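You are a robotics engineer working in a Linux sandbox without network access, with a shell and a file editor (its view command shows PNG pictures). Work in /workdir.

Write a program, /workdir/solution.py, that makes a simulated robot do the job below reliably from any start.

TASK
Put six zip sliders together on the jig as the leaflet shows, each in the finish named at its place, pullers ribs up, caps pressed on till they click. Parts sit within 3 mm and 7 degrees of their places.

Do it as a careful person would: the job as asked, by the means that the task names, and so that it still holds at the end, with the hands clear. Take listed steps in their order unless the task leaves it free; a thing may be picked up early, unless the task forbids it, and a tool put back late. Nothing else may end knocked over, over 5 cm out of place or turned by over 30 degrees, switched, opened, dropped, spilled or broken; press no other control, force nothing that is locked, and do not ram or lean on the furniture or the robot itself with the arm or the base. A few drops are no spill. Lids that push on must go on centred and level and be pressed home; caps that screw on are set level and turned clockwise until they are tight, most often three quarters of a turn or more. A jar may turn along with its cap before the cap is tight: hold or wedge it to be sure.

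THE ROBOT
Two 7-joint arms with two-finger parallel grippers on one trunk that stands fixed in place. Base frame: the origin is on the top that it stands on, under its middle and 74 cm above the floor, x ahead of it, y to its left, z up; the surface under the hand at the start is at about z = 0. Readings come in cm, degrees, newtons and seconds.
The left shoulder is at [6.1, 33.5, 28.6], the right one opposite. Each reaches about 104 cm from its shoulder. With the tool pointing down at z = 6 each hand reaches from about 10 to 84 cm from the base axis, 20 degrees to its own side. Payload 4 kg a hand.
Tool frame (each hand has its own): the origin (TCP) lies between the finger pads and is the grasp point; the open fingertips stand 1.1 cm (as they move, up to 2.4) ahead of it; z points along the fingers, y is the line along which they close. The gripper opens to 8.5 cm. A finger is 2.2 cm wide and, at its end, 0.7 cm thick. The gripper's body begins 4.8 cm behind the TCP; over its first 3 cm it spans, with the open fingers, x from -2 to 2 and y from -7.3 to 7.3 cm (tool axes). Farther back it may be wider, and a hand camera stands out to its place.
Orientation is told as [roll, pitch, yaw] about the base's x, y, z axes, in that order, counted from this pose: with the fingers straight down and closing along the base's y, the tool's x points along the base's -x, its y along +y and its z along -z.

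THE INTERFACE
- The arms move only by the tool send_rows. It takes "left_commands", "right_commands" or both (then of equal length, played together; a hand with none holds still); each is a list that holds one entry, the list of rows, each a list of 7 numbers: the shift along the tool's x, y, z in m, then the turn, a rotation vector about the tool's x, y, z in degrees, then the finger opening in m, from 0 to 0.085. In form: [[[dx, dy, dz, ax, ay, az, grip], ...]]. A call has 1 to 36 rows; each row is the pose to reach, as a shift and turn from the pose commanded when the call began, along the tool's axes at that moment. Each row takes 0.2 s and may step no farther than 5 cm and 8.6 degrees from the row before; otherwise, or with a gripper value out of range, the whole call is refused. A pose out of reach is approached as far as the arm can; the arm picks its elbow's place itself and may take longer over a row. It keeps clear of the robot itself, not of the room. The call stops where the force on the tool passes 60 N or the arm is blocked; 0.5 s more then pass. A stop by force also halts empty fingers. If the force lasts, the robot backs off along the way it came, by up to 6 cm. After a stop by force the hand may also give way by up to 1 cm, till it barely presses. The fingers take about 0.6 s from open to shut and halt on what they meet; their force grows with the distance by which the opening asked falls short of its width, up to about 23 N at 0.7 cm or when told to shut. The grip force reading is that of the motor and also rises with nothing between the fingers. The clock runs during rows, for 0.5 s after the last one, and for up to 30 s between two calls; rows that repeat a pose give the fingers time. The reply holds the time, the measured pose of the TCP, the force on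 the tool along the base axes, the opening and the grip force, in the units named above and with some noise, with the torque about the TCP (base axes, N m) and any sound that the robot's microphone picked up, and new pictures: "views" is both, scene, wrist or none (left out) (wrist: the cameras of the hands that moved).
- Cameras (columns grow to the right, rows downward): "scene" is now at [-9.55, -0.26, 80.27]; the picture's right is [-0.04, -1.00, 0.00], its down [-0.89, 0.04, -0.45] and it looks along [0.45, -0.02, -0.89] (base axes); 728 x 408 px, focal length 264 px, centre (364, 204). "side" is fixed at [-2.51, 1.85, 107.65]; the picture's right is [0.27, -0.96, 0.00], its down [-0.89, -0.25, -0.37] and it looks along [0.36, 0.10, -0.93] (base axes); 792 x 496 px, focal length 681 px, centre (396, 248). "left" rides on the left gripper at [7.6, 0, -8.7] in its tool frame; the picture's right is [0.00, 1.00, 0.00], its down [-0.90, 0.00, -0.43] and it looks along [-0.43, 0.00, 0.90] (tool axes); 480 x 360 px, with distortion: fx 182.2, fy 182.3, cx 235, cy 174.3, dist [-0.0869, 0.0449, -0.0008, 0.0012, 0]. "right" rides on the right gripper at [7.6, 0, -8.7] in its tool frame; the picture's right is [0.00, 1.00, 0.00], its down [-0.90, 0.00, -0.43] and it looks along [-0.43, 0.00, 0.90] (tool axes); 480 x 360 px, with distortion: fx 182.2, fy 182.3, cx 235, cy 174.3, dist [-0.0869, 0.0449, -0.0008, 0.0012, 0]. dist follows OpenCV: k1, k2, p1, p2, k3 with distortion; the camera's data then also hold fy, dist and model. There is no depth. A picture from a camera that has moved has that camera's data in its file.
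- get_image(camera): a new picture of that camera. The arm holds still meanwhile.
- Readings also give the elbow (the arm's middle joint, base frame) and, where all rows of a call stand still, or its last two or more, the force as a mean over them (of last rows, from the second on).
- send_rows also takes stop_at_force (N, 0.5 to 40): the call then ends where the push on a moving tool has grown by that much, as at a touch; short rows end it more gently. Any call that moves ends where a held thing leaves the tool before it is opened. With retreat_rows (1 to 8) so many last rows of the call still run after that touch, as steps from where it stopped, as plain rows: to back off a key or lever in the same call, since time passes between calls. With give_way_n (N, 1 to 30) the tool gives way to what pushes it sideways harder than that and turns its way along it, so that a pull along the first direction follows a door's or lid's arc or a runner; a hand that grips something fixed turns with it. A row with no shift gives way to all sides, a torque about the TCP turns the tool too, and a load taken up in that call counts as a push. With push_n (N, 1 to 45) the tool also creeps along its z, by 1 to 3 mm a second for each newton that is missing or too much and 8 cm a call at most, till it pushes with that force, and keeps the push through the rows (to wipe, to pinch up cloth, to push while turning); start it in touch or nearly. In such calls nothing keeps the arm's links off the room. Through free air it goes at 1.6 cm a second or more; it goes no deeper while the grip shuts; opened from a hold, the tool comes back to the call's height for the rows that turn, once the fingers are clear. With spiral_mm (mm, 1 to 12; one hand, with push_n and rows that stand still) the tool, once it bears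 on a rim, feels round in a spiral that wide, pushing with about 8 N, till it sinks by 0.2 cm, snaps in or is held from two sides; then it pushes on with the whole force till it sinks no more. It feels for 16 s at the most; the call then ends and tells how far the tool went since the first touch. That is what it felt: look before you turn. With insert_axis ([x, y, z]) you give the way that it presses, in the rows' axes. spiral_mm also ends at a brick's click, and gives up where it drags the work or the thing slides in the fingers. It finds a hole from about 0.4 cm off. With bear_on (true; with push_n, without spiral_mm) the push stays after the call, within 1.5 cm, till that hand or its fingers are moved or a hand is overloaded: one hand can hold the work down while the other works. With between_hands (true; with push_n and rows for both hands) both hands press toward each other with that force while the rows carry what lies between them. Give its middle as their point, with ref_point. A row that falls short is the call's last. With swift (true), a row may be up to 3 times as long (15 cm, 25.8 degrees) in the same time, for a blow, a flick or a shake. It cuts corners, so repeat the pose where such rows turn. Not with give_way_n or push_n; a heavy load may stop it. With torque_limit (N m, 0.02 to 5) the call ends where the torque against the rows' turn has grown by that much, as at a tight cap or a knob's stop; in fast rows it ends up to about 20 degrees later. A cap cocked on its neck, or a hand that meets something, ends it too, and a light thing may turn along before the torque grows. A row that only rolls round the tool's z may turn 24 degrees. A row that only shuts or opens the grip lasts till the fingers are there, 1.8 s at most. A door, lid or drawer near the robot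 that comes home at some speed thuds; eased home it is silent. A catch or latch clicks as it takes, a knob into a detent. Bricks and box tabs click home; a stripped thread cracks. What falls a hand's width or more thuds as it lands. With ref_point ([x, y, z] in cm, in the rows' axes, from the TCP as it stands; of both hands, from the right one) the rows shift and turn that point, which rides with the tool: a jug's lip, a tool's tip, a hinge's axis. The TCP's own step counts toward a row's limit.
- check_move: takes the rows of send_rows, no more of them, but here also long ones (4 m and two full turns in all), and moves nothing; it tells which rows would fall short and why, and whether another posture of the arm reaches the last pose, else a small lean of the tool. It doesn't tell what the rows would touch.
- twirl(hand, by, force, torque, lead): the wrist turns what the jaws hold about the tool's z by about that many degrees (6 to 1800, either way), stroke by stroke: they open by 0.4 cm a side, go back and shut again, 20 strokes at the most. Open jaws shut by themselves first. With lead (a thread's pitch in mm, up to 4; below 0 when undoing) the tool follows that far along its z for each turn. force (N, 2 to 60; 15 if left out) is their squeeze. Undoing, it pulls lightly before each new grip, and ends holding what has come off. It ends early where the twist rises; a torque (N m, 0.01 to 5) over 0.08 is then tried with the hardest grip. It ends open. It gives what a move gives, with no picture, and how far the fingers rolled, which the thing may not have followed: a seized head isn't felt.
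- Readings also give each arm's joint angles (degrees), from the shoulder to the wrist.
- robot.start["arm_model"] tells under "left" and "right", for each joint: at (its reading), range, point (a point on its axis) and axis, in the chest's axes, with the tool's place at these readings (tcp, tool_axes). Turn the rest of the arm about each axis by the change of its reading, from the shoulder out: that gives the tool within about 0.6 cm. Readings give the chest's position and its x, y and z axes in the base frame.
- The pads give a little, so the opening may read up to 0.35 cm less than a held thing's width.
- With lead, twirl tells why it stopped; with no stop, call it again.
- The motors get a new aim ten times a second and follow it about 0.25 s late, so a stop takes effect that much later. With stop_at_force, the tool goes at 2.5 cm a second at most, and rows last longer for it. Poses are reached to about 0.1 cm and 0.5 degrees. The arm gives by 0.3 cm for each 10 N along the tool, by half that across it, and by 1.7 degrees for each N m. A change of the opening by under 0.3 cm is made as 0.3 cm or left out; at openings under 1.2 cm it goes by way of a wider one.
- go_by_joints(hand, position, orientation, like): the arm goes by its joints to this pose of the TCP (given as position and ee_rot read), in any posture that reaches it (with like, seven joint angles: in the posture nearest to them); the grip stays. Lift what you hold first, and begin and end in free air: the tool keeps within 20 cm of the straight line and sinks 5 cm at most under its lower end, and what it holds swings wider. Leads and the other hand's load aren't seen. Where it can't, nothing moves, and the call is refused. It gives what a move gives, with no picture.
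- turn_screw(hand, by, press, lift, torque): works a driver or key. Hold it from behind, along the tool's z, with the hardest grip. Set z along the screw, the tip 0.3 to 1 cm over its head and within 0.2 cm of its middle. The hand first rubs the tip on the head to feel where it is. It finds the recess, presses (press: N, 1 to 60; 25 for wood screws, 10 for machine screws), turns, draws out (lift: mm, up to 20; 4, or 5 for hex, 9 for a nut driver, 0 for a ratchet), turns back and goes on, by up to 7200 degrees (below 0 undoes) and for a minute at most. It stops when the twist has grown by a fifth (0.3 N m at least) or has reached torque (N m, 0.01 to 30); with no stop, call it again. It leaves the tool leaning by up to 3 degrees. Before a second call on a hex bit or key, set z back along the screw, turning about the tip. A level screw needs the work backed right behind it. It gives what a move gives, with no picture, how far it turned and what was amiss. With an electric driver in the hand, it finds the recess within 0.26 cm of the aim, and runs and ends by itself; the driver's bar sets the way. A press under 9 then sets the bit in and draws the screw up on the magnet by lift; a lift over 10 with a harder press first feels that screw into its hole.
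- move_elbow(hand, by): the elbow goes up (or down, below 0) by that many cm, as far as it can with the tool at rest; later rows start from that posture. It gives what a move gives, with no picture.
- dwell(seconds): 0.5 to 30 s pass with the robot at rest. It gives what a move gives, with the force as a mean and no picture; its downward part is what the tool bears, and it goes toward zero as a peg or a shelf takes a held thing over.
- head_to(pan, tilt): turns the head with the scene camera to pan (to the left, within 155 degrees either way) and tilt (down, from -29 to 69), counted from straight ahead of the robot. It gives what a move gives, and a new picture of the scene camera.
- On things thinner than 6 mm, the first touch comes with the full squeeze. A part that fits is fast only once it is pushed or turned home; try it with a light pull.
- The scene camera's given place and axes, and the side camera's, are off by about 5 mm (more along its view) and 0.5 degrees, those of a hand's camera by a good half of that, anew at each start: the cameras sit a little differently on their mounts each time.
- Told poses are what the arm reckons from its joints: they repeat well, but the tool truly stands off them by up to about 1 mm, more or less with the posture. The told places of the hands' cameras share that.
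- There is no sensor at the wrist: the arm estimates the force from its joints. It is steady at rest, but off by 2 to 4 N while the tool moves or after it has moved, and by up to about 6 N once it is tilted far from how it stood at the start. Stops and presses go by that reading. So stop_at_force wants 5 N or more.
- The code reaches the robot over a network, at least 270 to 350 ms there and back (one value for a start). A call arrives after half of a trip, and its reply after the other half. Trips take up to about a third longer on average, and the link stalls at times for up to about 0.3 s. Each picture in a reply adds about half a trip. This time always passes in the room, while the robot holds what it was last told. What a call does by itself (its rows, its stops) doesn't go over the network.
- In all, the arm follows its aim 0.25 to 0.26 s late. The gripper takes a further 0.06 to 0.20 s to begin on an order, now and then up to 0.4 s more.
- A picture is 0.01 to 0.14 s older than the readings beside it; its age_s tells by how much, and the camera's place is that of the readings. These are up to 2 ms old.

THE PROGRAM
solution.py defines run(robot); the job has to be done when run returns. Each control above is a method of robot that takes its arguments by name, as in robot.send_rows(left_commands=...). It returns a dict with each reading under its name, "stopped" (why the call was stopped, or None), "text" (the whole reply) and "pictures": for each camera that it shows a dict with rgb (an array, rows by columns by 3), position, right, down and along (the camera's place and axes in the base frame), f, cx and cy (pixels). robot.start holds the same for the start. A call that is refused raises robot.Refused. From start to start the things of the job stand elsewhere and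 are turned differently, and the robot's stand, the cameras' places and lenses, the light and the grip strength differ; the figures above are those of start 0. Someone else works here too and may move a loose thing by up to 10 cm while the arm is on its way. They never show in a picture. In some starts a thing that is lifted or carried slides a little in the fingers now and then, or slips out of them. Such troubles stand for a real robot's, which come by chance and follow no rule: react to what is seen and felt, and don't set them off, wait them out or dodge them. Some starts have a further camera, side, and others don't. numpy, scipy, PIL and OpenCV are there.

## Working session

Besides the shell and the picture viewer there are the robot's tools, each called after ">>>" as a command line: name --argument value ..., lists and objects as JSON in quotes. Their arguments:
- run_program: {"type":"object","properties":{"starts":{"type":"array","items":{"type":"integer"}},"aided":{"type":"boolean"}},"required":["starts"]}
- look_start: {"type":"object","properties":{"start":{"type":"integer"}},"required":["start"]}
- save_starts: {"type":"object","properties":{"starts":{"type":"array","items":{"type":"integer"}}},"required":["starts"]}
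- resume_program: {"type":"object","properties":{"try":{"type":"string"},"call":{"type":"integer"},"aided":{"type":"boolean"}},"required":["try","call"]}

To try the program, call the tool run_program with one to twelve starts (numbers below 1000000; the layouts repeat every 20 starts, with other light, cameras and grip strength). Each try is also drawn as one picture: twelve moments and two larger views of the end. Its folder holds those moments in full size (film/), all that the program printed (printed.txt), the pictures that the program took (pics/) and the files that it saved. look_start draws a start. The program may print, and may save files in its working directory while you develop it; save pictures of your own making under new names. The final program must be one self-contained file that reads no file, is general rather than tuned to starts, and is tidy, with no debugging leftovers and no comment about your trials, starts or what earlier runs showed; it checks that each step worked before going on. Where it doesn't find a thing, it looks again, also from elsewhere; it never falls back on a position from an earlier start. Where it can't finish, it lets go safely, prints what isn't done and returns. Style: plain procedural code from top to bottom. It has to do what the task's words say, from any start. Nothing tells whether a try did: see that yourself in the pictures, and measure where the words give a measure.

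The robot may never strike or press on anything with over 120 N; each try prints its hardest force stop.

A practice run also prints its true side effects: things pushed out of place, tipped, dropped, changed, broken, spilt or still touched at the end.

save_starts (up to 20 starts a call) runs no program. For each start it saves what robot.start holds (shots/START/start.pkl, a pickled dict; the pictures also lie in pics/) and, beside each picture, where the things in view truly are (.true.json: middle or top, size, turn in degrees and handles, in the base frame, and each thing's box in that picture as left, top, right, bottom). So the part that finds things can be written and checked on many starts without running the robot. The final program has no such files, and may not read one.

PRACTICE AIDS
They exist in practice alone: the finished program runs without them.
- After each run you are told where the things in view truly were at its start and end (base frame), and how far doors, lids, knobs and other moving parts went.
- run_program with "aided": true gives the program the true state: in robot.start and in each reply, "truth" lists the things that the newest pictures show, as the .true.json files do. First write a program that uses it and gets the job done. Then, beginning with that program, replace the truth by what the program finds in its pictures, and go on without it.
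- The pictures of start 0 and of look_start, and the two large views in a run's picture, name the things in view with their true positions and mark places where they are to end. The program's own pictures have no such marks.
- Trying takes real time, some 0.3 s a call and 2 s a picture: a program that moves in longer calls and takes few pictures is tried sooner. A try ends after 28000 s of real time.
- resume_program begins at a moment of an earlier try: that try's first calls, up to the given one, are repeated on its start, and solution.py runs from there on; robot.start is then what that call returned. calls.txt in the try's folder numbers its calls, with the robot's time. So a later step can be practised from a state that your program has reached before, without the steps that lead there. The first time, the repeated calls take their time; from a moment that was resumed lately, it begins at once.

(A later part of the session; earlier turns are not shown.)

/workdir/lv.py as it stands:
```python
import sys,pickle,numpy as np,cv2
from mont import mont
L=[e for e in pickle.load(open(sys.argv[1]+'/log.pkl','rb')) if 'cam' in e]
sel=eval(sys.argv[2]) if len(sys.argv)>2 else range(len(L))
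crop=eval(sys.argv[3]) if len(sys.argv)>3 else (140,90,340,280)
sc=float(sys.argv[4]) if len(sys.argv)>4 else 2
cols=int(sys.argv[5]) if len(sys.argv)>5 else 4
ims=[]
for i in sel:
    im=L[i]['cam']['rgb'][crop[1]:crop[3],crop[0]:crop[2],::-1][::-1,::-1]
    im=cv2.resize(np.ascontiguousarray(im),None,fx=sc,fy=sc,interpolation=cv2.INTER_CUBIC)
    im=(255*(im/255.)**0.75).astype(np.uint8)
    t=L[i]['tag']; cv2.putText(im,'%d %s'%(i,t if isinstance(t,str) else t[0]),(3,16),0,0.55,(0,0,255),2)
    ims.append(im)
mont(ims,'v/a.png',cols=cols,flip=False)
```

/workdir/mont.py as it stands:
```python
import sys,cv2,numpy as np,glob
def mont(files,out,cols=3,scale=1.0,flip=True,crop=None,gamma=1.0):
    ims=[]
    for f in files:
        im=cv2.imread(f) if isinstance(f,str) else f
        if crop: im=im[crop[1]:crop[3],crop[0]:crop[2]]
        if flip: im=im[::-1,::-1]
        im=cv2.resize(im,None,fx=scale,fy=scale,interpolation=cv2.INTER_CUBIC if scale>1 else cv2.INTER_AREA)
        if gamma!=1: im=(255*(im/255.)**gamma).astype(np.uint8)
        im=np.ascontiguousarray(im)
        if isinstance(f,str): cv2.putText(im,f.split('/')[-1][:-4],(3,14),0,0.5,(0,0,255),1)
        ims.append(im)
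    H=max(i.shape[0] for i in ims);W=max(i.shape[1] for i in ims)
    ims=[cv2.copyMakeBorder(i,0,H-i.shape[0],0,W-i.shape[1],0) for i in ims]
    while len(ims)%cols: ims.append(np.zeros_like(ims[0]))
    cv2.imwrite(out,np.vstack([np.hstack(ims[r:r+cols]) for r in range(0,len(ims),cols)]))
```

```bash
cd /workdir; grep -v "examine\|^  seat\|holder\|check" runs/021_start43/printed.txt | cut -c1-190 | head -150
```

```text
14.0 {'gold': 0.59, 'silver': 0.04, 'black': -0.08}
8.399999999999999 {'gold': -0.16, 'silver': 0.08, 'black': 0.25}
2.8 {'gold': -0.07, 'silver': 0.32, 'black': 0.02}
-2.8 {'gold': -0.12, 'silver': 0.07, 'black': 0.14}
-8.399999999999999 {'gold': -0.04, 'silver': 0.34, 'black': 0.06}
-14.0 {'gold': 0.64, 'silver': -0.01, 'black': -0.08}
  !! call 41 left [15.82, 32.27, 8.78] aim [15.5, 32.5, 8.7] None ["left hand out of reach, approached as far as the arm can: row 3 (row 3: the arm would meet the robot's body; short by 0."]
jig [32.83, 3.44, 1.9] ['g', 'b', 's', 'b', 's', 'g'] t 472.6 missing set() 18
PLAN t472 c130 0 gold body [42.23, 33.55, 1.68] y-82 t0 left w1.7 o3.3 cost 6.8 lean 0 stop [27.25, 17.45, 2.74] y-0 t0
  shut c135 [42.35, 31.99, 3.48] F [-1.6, 0.0, 1.6] w 1.75 
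  set down c138 [28.71, 17.47, 4.48] F [-1.1, -0.2, 1.0] w 1.75 
  again p105 [27.1, 17.5] gold body [27.14, 17.43, 2.69] y-1 t0 flat s7.8 tr2.2 [0.78, 0.52, 0.59] [1.4, -0.2] T[g [0.06, 0.07, 0.01] y-1 t0]
PLAN t517 c143 0 gold body [27.14, 17.43, 2.69] y-1 t0 left w1.7 o3.3 cost 0.1 lean 0 FIT
  shut c147 [28.7, 17.33, 4.46] F [-0.9, -1.7, 0.9] w 1.71 
  lined up c148 [28.72, 17.42, 4.47] F [-2.0, -1.2, 4.0] w 1.71 
  slid short 0.00 c149 [32.55, 17.45, 4.45] F [-6.0, -1.1, 6.2] w 1.71 
PLAN t547 c155 0 gold puller [44.44, 11.13, 1.89] y-3 t0 left w1.7 o3.3 cost 8.6 lean 15 FIT
  shut c159 [44.29, 11.12, 4.33] F [-0.8, 0.8, -0.9] w 1.68 
  in hand p111 [-0.05, 0.0, -0.01] [0.0, -0.9, 0.0] s5.2 [0.69] T[g [0.1, -0.02, 0.02] y0 t0]
  laid c164 [33.48, 17.44, 5.67] F [-1.3, 0.4, 0.2] w 1.68 
PLAN t582 c169 0 gold cap [42.21, -20.02, 1.3] y105 t0 right w0.9 o2.5 cost 0.9 lean 0 FIT
  shut c177 [42.24, -20.03, 3.53] F [-0.1, -0.5, 1.5] w 0.91 
  in hand p119 [-0.45, -0.0, 0.0] [-0.0, 0.6, 0.0] s0.7 [0.76] T[g [-0.03, -0.0, 0.09] y0 t0]
  over [-0.   -0.07  0.59] c183 [31.25, 17.41, 6.23] F [-1.0, 0.7, 1.6] w 0.91 
  set 0.53 c184 [31.26, 17.56, 6.17] F [-1.6, -2.1, 9.9] w 0.91 
  press 0.30: 0.57 c189 [30.82, 17.53, 6.78] F [-2.4, -3.7, 16.3] w 0.0 
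  press 0.70: 0.56 c190 [30.84, 17.58, 6.77] F [-3.3, -5.6, 23.0] w 0.0 
  press 0.95: 0.55 c191 [30.84, 17.64, 6.76] F [-4.0, -6.6, 26.1] w 0.0 
  press 1.20: 0.49 c192 [30.82, 18.16, 6.7] F [-3.0, 0.2, 26.3] w 0.0 
  press 1.50: 0.29 c193 [30.83, 18.46, 6.5] F [-2.1, 3.3, 25.9] w 0.0 
  again p122 [30.8, 17.6] gold cap [31.38, 17.12, 3.79] y1 t16 LEAN s1.4 tr0.9 [0.39, 0.33, 0.4] [1.4, -0.3] T[g [-0.08, 0.18, 0.11] y-1 t11]
PLAN t652 c197 0 gold cap [31.38, 17.12, 3.79] y1 t16 right w2.1 o3.7 cost 10.7 lean 5 stop [27.25, 14.65, 2.44] y-0 t12
  shut c201 [31.59, 17.07, 6.01] F [0.0, -1.0, 1.8] w 2.13 
  set down c204 [27.18, 14.52, 4.59] F [-0.6, -0.4, 1.6] w 2.13 
  again p126 [27.2, 14.7] gold cap [27.19, 14.93, 2.29] y177 t0 flat s2.4 tr1.1 [0.44, 0.31, 0.47] [1.3, -0.2] T[g [0.01, -0.03, 0.01] y0 t0]
PLAN t682 c209 0 gold cap [27.19, 14.93, 2.29] y177 t0 right w0.9 o2.5 cost 1.6 lean 0 FIT
  shut c216 [27.23, 14.98, 4.44] F [0.1, -0.4, 1.5] w 0.91 
  in hand p131 [-0.39, -0.0, 0.0] [-0.0, 0.3, 0.0] s0.7 [0.75] T[g [-0.08, 0.0, 0.02] y-180 t1]
  over [0.01 0.02 0.64] c222 [31.21, 17.49, 6.2] F [0.2, -0.1, 1.0] w 0.91 
  set 0.57 c223 [31.21, 17.51, 6.13] F [-1.0, -2.0, 9.7] w 0.91 
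  press 0.30: 0.56 c228 [30.87, 17.48, 6.77] F [-2.6, -4.1, 17.3] w 0.0 
  press 0.70: 0.57 c229 [30.88, 17.55, 6.78] F [-3.4, -5.3, 22.2] w 0.0 
  press 0.95: 0.54 c230 [30.9, 17.64, 6.75] F [-4.2, -5.5, 25.9] w 0.0 
  press 1.20: 0.56 c231 [30.91, 17.76, 6.77] F [-4.4, -4.3, 28.2] w 0.0 
  press 1.50: 0.33 c232 [30.86, 18.46, 6.54] F [-2.4, 3.4, 24.7] w 0.0 
  again p134 [30.9, 17.5] gold cap [31.42, 17.1, 3.8] y0 t20 LEAN s1.5 tr0.8 [0.32, 0.39, 0.36] [1.4, -0.3] T[g [-0.02, 0.2, 0.1] y179 t10]
PLAN t746 c236 0 gold cap [31.42, 17.1, 3.8] y0 t20 right w2.1 o3.7 cost 11.2 lean 8 stop [27.25, 14.65, 2.44] y-0 t12
  shut c240 [31.74, 17.1, 6.0] F [0.6, -0.6, 1.2] w 2.13 
  set down c243 [27.24, 14.43, 4.6] F [-0.5, -1.2, 2.2] w 2.13 
  again p138 [27.2, 14.7] gold cap [27.27, 14.92, 2.3] y179 t0 flat s2.6 tr1.6 [0.54, 0.44, 0.41] [1.2, -0.2] T[g [-0.07, -0.02, 0.0] y-179 t0]
PLAN t776 c248 0 gold cap [27.27, 14.92, 2.3] y179 t0 right w0.9 o2.5 cost 6.9 lean 0 stop [27.25, 17.45, 2.35] y180 t0
  shut c252 [27.23, 14.86, 4.46] F [-0.8, -0.8, 1.1] w 0.91 
  set down c255 [27.23, 17.49, 4.49] F [-0.2, -0.5, 1.4] w 0.91 
  again p142 [27.3, 17.5] gold cap [27.25, 17.52, 2.3] y-0 t0 flat s2.4 tr1.4 [0.63, 0.26, 0.44] [1.2, -0.2] T[g [-0.05, -0.02, 0.0] y-180 t0]
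PLAN t806 c260 0 gold cap [27.25, 17.52, 2.3] y-0 t0 right w0.9 o2.5 cost 6.9 lean 0 stop [27.25, 17.45, 2.35] y-0 t0
  shut c264 [27.3, 17.6, 4.52] F [-0.2, -1.2, 2.0] w 0.91 
  set down c267 [27.21, 17.41, 4.5] F [0.9, -0.3, 1.5] w 0.91 
  again p146 [27.2, 17.4] gold cap [27.26, 17.44, 2.29] y1 t0 flat s2.6 tr1.4 [0.59, 0.34, 0.4] [1.1, -0.2] T[g [-0.06, -0.04, 0.01] y-180 t0]
PLAN t834 c272 0 gold cap [27.26, 17.44, 2.29] y1 t0 right w0.9 o2.5 cost 6.9 lean 0 stop [27.25, 17.45, 2.35] y-0 t0
  shut c276 [27.28, 17.39, 4.53] F [-0.9, 0.3, 1.3] w 0.91 
  set down c279 [27.23, 17.43, 4.52] F [0.5, 0.4, 2.9] w 0.91 
  again p150 [27.2, 17.4] gold cap [27.22, 17.47, 2.3] y0 t0 flat s2.8 tr1.5 [0.6, 0.34, 0.45] [1.1, -0.2] T[g [-0.02, 0.03, 0.0] y-180 t0]
PLAN t862 c284 0 gold cap [27.22, 17.47, 2.3] y0 t0 right w0.9 o2.5 cost 6.9 lean 0 stop [27.25, 17.45, 2.35] y-0 t0
  shut c288 [27.22, 17.48, 4.45] F [0.7, -0.8, 0.6] w 0.91 
  set down c291 [27.31, 17.46, 4.53] F [-0.5, -0.1, 0.9] w 0.91 
  again p154 [27.3, 17.4] gold cap [27.31, 17.44, 2.3] y0 t0 flat s2.7 tr1.6 [0.61, 0.38, 0.42] [1.1, -0.2] T[g [-0.01, 0.06, 0.0] y-180 t0]
PLAN t891 c296 0 gold cap [27.31, 17.44, 2.3] y0 t0 right w0.9 o2.5 cost 6.9 lean 0 stop [27.25, 17.45, 2.35] y-0 t0
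  shut c300 [27.32, 17.4, 4.47] F [0.8, -0.3, 2.3] w 0.91 
  set down c303 [27.19, 17.43, 4.57] F [0.9, -0.5, 1.1] w 0.91 
  again p158 [27.2, 17.4] gold cap [27.17, 17.45, 2.3] y-1 t0 flat s2.9 tr1.7 [0.61, 0.39, 0.46] [1.1, -0.1] T[g [-0.07, 0.05, 0.0] y179 t0]
PLAN t919 c308 0 gold cap [27.17, 17.45, 2.3] y-1 t0 right w0.9 o2.5 cost 6.9 lean 0 stop [27.25, 17.45, 2.35] y-0 t0
  shut c312 [27.2, 17.51, 4.48] F [0.4, -0.6, 0.4] w 0.91 
  set down c315 [27.2, 17.43, 4.57] F [0.2, -0.2, 1.7] w 0.91 
  again p162 [27.2, 17.4] gold cap [27.2, 17.44, 2.29] y0 t0 flat s2.8 tr1.5 [0.6, 0.33, 0.46] [1.1, -0.1] T[g [-0.0, -0.04, 0.01] y-180 t0]
PLAN t948 c320 0 gold cap [27.2, 17.44, 2.29] y0 t0 right w0.9 o2.5 cost 6.9 lean 0 stop [27.25, 17.45, 2.35] y-0 t0
  shut c324 [27.19, 17.42, 4.51] F [1.3, -0.4, 1.8] w 0.91 
  set down c327 [27.26, 17.43, 4.48] F [1.1, 0.0, 2.6] w 0.91 
  again p166 [27.3, 17.4] gold cap [27.3, 17.47, 2.29] y-0 t0 flat s2.6 tr1.5 [0.59, 0.37, 0.41] [1.2, -0.2] T[g [0.0, 0.03, 0.01] y-180 t0]
PLAN t976 c332 0 gold cap [27.3, 17.47, 2.29] y-0 t0 right w0.9 o2.5 cost 6.9 lean 0 stop [27.25, 17.45, 2.35] y-0 t0
  shut c336 [27.24, 17.47, 4.53] F [0.7, -0.6, 1.5] w 0.91 
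  set down c339 [27.29, 17.45, 4.52] F [0.2, -0.3, 1.0] w 0.91 
  again p170 [27.3, 17.4] gold cap [27.35, 17.47, 2.29] y-0 t0 flat s2.7 tr1.5 [0.62, 0.32, 0.44] [1.1, -0.2] T[g [-0.05, 0.03, 0.01] y-180 t0]
PLAN t1005 c344 0 gold cap [27.35, 17.47, 2.29] y-0 t0 right w0.9 o2.5 cost 6.9 lean 0 stop [27.25, 17.45, 2.35] y-0 t0
  shut c348 [27.32, 17.51, 4.43] F [1.4, -1.7, 1.0] w 0.91 
  set down c351 [27.34, 17.46, 4.49] F [0.6, 0.5, 2.0] w 0.91 
  again p174 [27.4, 17.5] gold cap [27.38, 17.48, 2.3] y0 t0 flat s2.5 tr1.3 [0.6, 0.28, 0.43] [1.2, -0.2] T[g [0.02, 0.02, 0.0] y-180 t0]
PLAN t1033 c356 0 gold cap [27.38, 17.48, 2.3] y0 t0 right w0.9 o2.5 cost 6.9 lean 0 stop [27.25, 17.45, 2.35] y-0 t0
  shut c360 [27.36, 17.44, 4.51] F [0.9, -0.9, -0.3] w 0.91 
  set down c363 [27.19, 17.46, 4.54] F [1.8, -0.9, 0.9] w 0.91 
  again p178 [27.2, 17.5] gold cap [27.2, 17.45, 2.29] y-0 t0 flat s2.8 tr1.7 [0.61, 0.4, 0.44] [1.1, -0.1] T[g [-0.0, 0.05, 0.01] y-180 t0]
PLAN t1062 c368 0 gold cap [27.2, 17.45, 2.29] y-0 t0 right w0.9 o2.5 cost 6.9 lean 0 stop [27.25, 17.45, 2.35] y-0 t0
  shut c372 [27.27, 17.43, 4.5] F [1.6, -0.1, 1.4] w 0.91 
  set down c375 [27.2, 17.46, 4.6] F [1.1, -1.4, 1.3] w 0.91 
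  again p182 [27.1, 17.5] gold cap [27.15, 17.5, 2.3] y0 t0 flat s2.7 tr1.4 [0.6, 0.34, 0.42] [1.0, -0.1] T[g [-0.05, 0.0, 0.0] y-180 t0]
PLAN t1090 c380 0 gold cap [27.15, 17.5, 2.3] y0 t0 right w0.9 o2.5 cost 6.9 lean 0 stop [27.25, 17.45, 2.35] y-0 t0
  shut c384 [27.15, 17.52, 4.45] F [2.5, -0.3, 2.1] w 0.91 
  set down c387 [27.24, 17.44, 4.54] F [1.7, -0.3, 1.9] w 0.91 
  again p186 [27.2, 17.5] gold cap [27.23, 17.44, 2.29] y-0 t0 flat s2.7 tr1.6 [0.6, 0.34, 0.48] [1.2, -0.2] T[g [-0.03, 0.06, 0.01] y-180 t0]
PLAN t1119 c392 0 gold cap [27.23, 17.44, 2.29] y-0 t0 right w0.9 o2.5 cost 6.9 lean 0 stop [27.25, 17.45, 2.35] y-0 t0
  shut c396 [27.17, 17.39, 4.48] F [0.1, -0.1, 1.1] w 0.91 
  set down c399 [27.32, 17.45, 4.54] F [1.2, -0.3, 1.2] w 0.91 
  again p190 [27.4, 17.5] gold cap [27.33, 17.43, 2.29] y-1 t0 flat s2.7 tr1.6 [0.6, 0.36, 0.44] [1.1, -0.2] T[g [-0.03, -0.03, 0.01] y-180 t0]
PLAN t1148 c404 0 gold cap [27.33, 17.43, 2.29] y-1 t0 right w0.9 o2.5 cost 6.9 lean 0 stop [27.25, 17.45, 2.35] y-0 t0
  shut c408 [27.31, 17.47, 4.55] F [1.5, -0.4, 1.6] w 0.91 
  set down c411 [27.27, 17.4, 4.56] F [0.9, -1.2, 2.0] w 0.91 
  again p194 [27.3, 17.4] gold cap [27.35, 17.41, 2.29] y0 t0 flat s2.6 tr1.6 [0.62, 0.33, 0.45] [1.1, -0.2] T[g [-0.05, -0.01, 0.01] y-180 t0]
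PLAN t1176 c416 0 gold cap [27.35, 17.41, 2.29] y0 t0 right w0.9 o2.5 cost 6.9 lean 0 stop [27.25, 17.45, 2.35] y-0 t0
  shut c420 [27.42, 17.41, 4.48] F [1.0, -0.6, 1.4] w 0.91 
  set down c423 [27.2, 17.42, 4.53] F [1.4, -1.2, 2.0] w 0.91 
  again p198 [27.1, 17.4] gold cap [27.18, 17.49, 2.29] y1 t0 flat s2.8 tr1.6 [0.61, 0.39, 0.43] [1.1, -0.2] T[g [0.02, 0.01, 0.01] y-180 t0]
PLAN t1205 c428 0 gold cap [27.18, 17.49, 2.29] y1 t0 right w0.9 o2.5 cost 6.9 lean 0 stop [27.25, 17.45, 2.35] y-0 t0
  shut c432 [27.17, 17.56, 4.5] F [2.0, 0.2, 1.2] w 0.91 
  set down c435 [27.26, 17.43, 4.55] F [0.2, 0.1, 1.5] w 0.91 
  again p202 [27.3, 17.4] gold cap [27.24, 17.41, 2.29] y-0 t0 flat s2.6 tr1.5 [0.6, 0.35, 0.42] [1.1, -0.1] T[g [-0.04, -0.01, 0.01] y-180 t0]
PLAN t1234 c440 1 black body [19.43, 13.16, 1.26] y158 t16 right w1.7 o3.3 cost 12.0 lean 11 stop [27.25, 11.85, 2.74] y-0 t0
  shut c445 [17.9, 13.63, 2.86] F [1.9, -0.4, 1.5] w 1.75 
  set down c449 [28.3, 11.85, 4.69] F [0.9, -0.7, 1.1] w 1.75 
  again p206 [27.2, 11.9] black body [27.13, 11.83, 2.68] y-0 t0 flat s3.6 tr1.6 [0.56, 0.34, 0.53] [0.1, -0.8] T[b [-0.03, 0.07, 0.02] y0 t0]
PLAN t1271 c454 1 black body [27.13, 11.83, 2.68] y-0 t0 right w1.7 o3.3 cost 0.5 lean 0 FIT
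  shut c458 [28.59, 11.81, 4.52] F [1.1, 0.0, 1.1] w 1.75 
  lined up c459 [28.59, 11.94, 4.51] F [1.0, -0.8, 4.0] w 1.75 
  slid short 0.02 c460 [32.57, 11.94, 4.5] F [-4.0, -1.3, 4.9] w 1.75 
PLAN t1301 c466 2 silver body [25.77, 25.05, 1.7] y-85 t0 right w1.7 o3.3 cost 9.0 lean 0 stop [27.24, 6.25, 2.74] y-0 t0
  shut c470 [25.89, 23.55, 3.45] F [0.9, -0.4, 1.3] w 1.75 
  set down c473 [28.76, 6.24, 4.5] F [1.3, -0.4, 1.5] w 1.75 
  again p214 [27.2, 6.2] silver body [27.24, 6.26, 2.69] y-0 t0 flat s7.0 tr1.9 [0.81, 0.65, 0.6] [0.1, 0.4] T[s [-0.04, 0.04, 0.01] y0 t0]
PLAN t1333 c478 2 silver body [27.24, 6.26, 2.69] y-0 t0 right w1.7 o3.3 cost 0.4 lean 0 FIT
  shut c482 [28.75, 6.27, 4.45] F [0.9, -0.3, 1.5] w 1.71 
  lined up c483 [28.75, 6.27, 4.45] F [0.8, -0.7, 3.7] w 1.71 
  slid short 0.02 c484 [32.6, 6.28, 4.45] F [-5.3, -0.8, 3.9] w 1.71 
PLAN t1364 c490 3 black body [25.91, 41.18, 0.79] y-9 t0 left w1.7 o3.3 cost 10.9 lean 10 stop [27.23, 0.65, 2.74] y-0 t0
  shut c495 [27.65, 40.93, 2.64] F [-0.7, 0.1, 0.9] w 1.75 
  set down c499 [28.91, 0.63, 4.65] F [-1.3, -0.5, 0.1] w 1.75 
  again p222 [27.2, 0.6] black body [27.11, 0.61, 2.69] y-0 t0 flat s3.9 tr1.4 [0.44, 0.46, 0.47] [0.1, -1.0] T[b [0.09, -0.01, 0.01] y0 t0]
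PLAN t1401 c504 3 black body [27.11, 0.61, 2.69] y-0 t0 left w1.7 o3.3 cost 0.3 lean 0 FIT
  shut c508 [28.64, 0.56, 4.48] F [-0.8, 1.1, 1.1] w 1.75 
  lined up c509 [28.63, 0.65, 4.48] F [-1.8, -0.4, 3.9] w 1.75 
  slid short 0.01 c510 [32.5, 0.66, 4.47] F [-6.5, -0.7, 4.6] w 1.75 
PLAN t1431 c516 4 silver body [20.37, 35.28, 1.42] y-128 t25 left w3.4 o5.0 cost 23.1 lean 33 stop [27.22, -4.95, 3.28] y-0 t24
  !! call 521 left [14.03, 38.04, 8.7] aim [15.1, 35.8, 8.7] None ["left hand out of reach, approached as far as the arm can: row 3 (row 3: the arm would meet the robot's body; short by 2."]
  again p230 [20.4, 35.3] silver body [20.3, 35.38, 1.43] y-126 t24 LEAN s5.8 tr1.6 [0.43, 0.78, 0.74] [0.1, -0.0] T[s [0.0, 0.02, 0.07] y-131 t25]
PLAN t1449 c522 4 silver body [20.3, 35.38, 1.43] y-126 t24 left w3.4 o5.0 cost 22.1 lean 29 stop [27.22, -4.95, 3.1] y-60 t36
  shut c526 [20.81, 35.04, 2.79] F [-1.3, 0.1, 1.3] w 3.53 
  set down c530 [27.47, -4.85, 4.73] F [-0.3, -0.9, 4.3] w 3.53 
  again p234 [27.3, -5.0] silver body [27.45, -4.77, 2.68] y-54 t0 flat s8.2 tr2.3 [0.57, 0.68, 0.65] [0.1, 0.4] T[s [0.05, -0.03, 0.02] y-54 t0]
PLAN t1492 c535 4 silver body [27.45, -4.77, 2.68] y-54 t0 left w3.4 o5.0 cost 11.7 lean 0 stop [27.22, -4.95, 3.08] y-0 t0
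  shut c539 [27.43, -4.77, 4.52] F [-0.9, -1.0, 0.7] w 3.39 
  set down c542 [27.24, -4.98, 4.92] F [-2.4, 0.2, 0.3] w 3.39 
  again p238 [27.2, -5.0] silver body [27.18, -4.9, 2.69] y0 t0 flat s7.5 tr2.1 [0.57, 0.74, 0.66] [0.1, 0.4] T[s [0.12, 0.0, 0.01] y0 t0]
PLAN t1522 c547 4 silver body [27.18, -4.9, 2.69] y0 t0 left w1.7 o3.3 cost 0.4 lean 0 FIT
```

```bash
cd /workdir; grep -n "PLAN t582" -A 45 runs/021_start43/printed.txt | cut -c1-200; grep -n "PLAN t547" -A 12 runs/021_start43/printed.txt | cut -c1-200; python lv.py runs/021_start43 "[118,119,120,121,122,130,131,132]" "(150,110,330,290)" 2.4 4
```

```text
60:PLAN t582 c169 0 gold cap [42.21, -20.02, 1.3] y105 t0 right w0.9 o2.5 cost 0.9 lean 0 FIT
61-  holder [-0.02  0.1   0.  ] [0.33 0.53 0.38]
62-  seat p117 body [-0.02, -0.06, -0.0] [-0.0, -0.0, -0.2] s4.2 [0.64, 0.65, 0.51] T[g [-0.06, 0.02, 0.0] y0 t0]
63-  seat p117 puller [0.04, -0.09, -0.03] [0.5, 1.4, 0.1] s8.8 [0.64, 0.61, 0.59] T[g [-0.03, -0.02, 0.09] y1 t0]
64-  check 0.08 [0.52]
65-  shut c177 [42.24, -20.03, 3.53] F [-0.1, -0.5, 1.5] w 0.91 
66-  in hand p119 [-0.45, -0.0, 0.0] [-0.0, 0.6, 0.0] s0.7 [0.76] T[g [-0.03, -0.0, 0.09] y0 t0]
67-  over [-0.   -0.07  0.59] c183 [31.25, 17.41, 6.23] F [-1.0, 0.7, 1.6] w 0.91 
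68-  set 0.53 c184 [31.26, 17.56, 6.17] F [-1.6, -2.1, 9.9] w 0.91 
69-  press 0.30: 0.57 c189 [30.82, 17.53, 6.78] F [-2.4, -3.7, 16.3] w 0.0 
70-  press 0.70: 0.56 c190 [30.84, 17.58, 6.77] F [-3.3, -5.6, 23.0] w 0.0 
71-  press 0.95: 0.55 c191 [30.84, 17.64, 6.76] F [-4.0, -6.6, 26.1] w 0.0 
72-  press 1.20: 0.49 c192 [30.82, 18.16, 6.7] F [-3.0, 0.2, 26.3] w 0.0 
73-  press 1.50: 0.29 c193 [30.83, 18.46, 6.5] F [-2.1, 3.3, 25.9] w 0.0 
74-  seat p122 cap [0.54, -0.16, 0.66] [0.9, -1.0, 3.9] s1.2 [0.38, 0.47, 0.35] T[g [-0.05, -0.01, -0.18] y-1 t11]
75-  seat p122 cap [0.54, -0.16, 0.66] [0.9, -1.0, 3.9] s1.2 [0.38, 0.47, 0.35] T[g [-0.05, -0.01, -0.18] y-1 t11]
76-  again p122 [30.8, 17.6] gold cap [31.38, 17.12, 3.79] y1 t16 LEAN s1.4 tr0.9 [0.39, 0.33, 0.4] [1.4, -0.3] T[g [-0.08, 0.18, 0.11] y-1 t11]
77-PLAN t652 c197 0 gold cap [31.38, 17.12, 3.79] y1 t16 right w2.1 o3.7 cost 10.7 lean 5 stop [27.25, 14.65, 2.44] y-0 t12
78-  check 0.12 [0.45]
79-  shut c201 [31.59, 17.07, 6.01] F [0.0, -1.0, 1.8] w 2.13 
80-  set down c204 [27.18, 14.52, 4.59] F [-0.6, -0.4, 1.6] w 2.13 
81-  again p126 [27.2, 14.7] gold cap [27.19, 14.93, 2.29] y177 t0 flat s2.4 tr1.1 [0.44, 0.31, 0.47] [1.3, -0.2] T[g [0.01, -0.03, 0.01] y0 t0]
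82-PLAN t682 c209 0 gold cap [27.19, 14.93, 2.29] y177 t0 right w0.9 o2.5 cost 1.6 lean 0 FIT
83-  holder [0.01 0.1  0.  ] [0.32 0.48 0.38]
84-  seat p129 body [-0.02, -0.07, -0.0] [0.0, -0.0, 0.1] s4.1 [0.75, 0.81, 0.44] T[g [-0.1, 0.03, 0.0] y0 t0]
85-  seat p129 puller [0.08, -0.09, -0.08] [0.4, 0.7, 0.3] s8.3 [0.63, 0.62, 0.59] T[g [-0.0, -0.02, 0.14] y1 t0]
86-  check 0.1 [0.5]
87-  shut c216 [27.23, 14.98, 4.44] F [0.1, -0.4, 1.5] w 0.91 
88-  in hand p131 [-0.39, -0.0, 0.0] [-0.0, 0.3, 0.0] s0.7 [0.75] T[g [-0.08, 0.0, 0.02] y-180 t1]
89-  over [0.01 0.02 0.64] c222 [31.21, 17.49, 6.2] F [0.2, -0.1, 1.0] w 0.91 
90-  set 0.57 c223 [31.21, 17.51, 6.13] F [-1.0, -2.0, 9.7] w 0.91 
91-  press 0.30: 0.56 c228 [30.87, 17.48, 6.77] F [-2.6, -4.1, 17.3] w 0.0 
92-  press 0.70: 0.57 c229 [30.88, 17.55, 6.78] F [-3.4, -5.3, 22.2] w 0.0 
93-  press 0.95: 0.54 c230 [30.9, 17.64, 6.75] F [-4.2, -5.5, 25.9] w 0.0 
94-  press 1.20: 0.56 c231 [30.91, 17.76, 6.77] F [-4.4, -4.3, 28.2] w 0.0 
95-  press 1.50: 0.33 c232 [30.86, 18.46, 6.54] F [-2.4, 3.4, 24.7] w 0.0 
96-  seat p134 cap [0.59, -0.16, 0.62] [0.8, -0.5, 3.5] s1.3 [0.37, 0.41, 0.37] T[g [-0.04, 0.01, -0.13] y179 t10]
97-  seat p134 cap [0.59, -0.16, 0.62] [0.8, -0.5, 3.5] s1.3 [0.37, 0.41, 0.37] T[g [-0.04, 0.01, -0.13] y179 t10]
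98-  again p134 [30.9, 17.5] gold cap [31.42, 17.1, 3.8] y0 t20 LEAN s1.5 tr0.8 [0.32, 0.39, 0.36] [1.4, -0.3] T[g [-0.02, 0.2, 0.1] y179 t10]
99-PLAN t746 c236 0 gold cap [31.42, 17.1, 3.8] y0 t20 right w2.1 o3.7 cost 11.2 lean 8 stop [27.25, 14.65, 2.44] y-0 t12
100-  check 0.11 [0.52]
101-  shut c240 [31.74, 17.1, 6.0] F [0.6, -0.6, 1.2] w 2.13 
102-  set down c243 [27.24, 14.43, 4.6] F [-0.5, -1.2, 2.2] w 2.13 
103-  again p138 [27.2, 14.7] gold cap [27.27, 14.92, 2.3] y179 t0 flat s2.6 tr1.6 [0.54, 0.44, 0.41] [1.2, -0.2] T[g [-0.07, -0.02, 0.0] y-179 t0]
104-PLAN t776 c248 0 gold cap [27.27, 14.92, 2.3] y179 t0 right w0.9 o2.5 cost 6.9 lean 0 stop [27.25, 17.45, 2.35] y180 t0
105-  check 0.05 [0.62]
52:PLAN t547 c155 0 gold puller [44.44, 11.13, 1.89] y-3 t0 left w1.7 o3.3 cost 8.6 lean 15 FIT
53-  check 0.03 [0.73]
54-  shut c159 [44.29, 11.12, 4.33] F [-0.8, 0.8, -0.9] w 1.68 
55-  in hand p111 [-0.05, 0.0, -0.01] [0.0, -0.9, 0.0] s5.2 [0.69] T[g [0.1, -0.02, 0.02] y0 t0]
56-  laid c164 [33.48, 17.44, 5.67] F [-1.3, 0.4, 0.2] w 1.68 
57-  seat p114 puller [0.07, -0.08, 0.01] [-1.5, 0.8, 0.5] s9.2 [0.6, 0.56, 0.69] T[g [0.03, 0.02, 0.05] y1 t0]
58-  holder [-0.11  0.03  0.  ] [0.36 0.54 0.44]
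59-  seat p114 body [-0.01, -0.01, 0.0] [-0.0, 0.0, -1.2] s4.7 [0.66, 0.54, 0.66] T[g [0.02, 0.04, 0.0] y0 t0]
60-PLAN t582 c169 0 gold cap [42.21, -20.02, 1.3] y105 t0 right w0.9 o2.5 cost 0.9 lean 0 FIT
61-  holder [-0.02  0.1   0.  ] [0.33 0.53 0.38]
62-  seat p117 body [-0.02, -0.06, -0.0] [-0.0, -0.0, -0.2] s4.2 [0.64, 0.65, 0.51] T[g [-0.06, 0.02, 0.0] y0 t0]
63-  seat p117 puller [0.04, -0.09, -0.03] [0.5, 1.4, 0.1] s8.8 [0.64, 0.61, 0.59] T[g [-0.03, -0.02, 0.09] y1 t0]
64-  check 0.08 [0.52]
```

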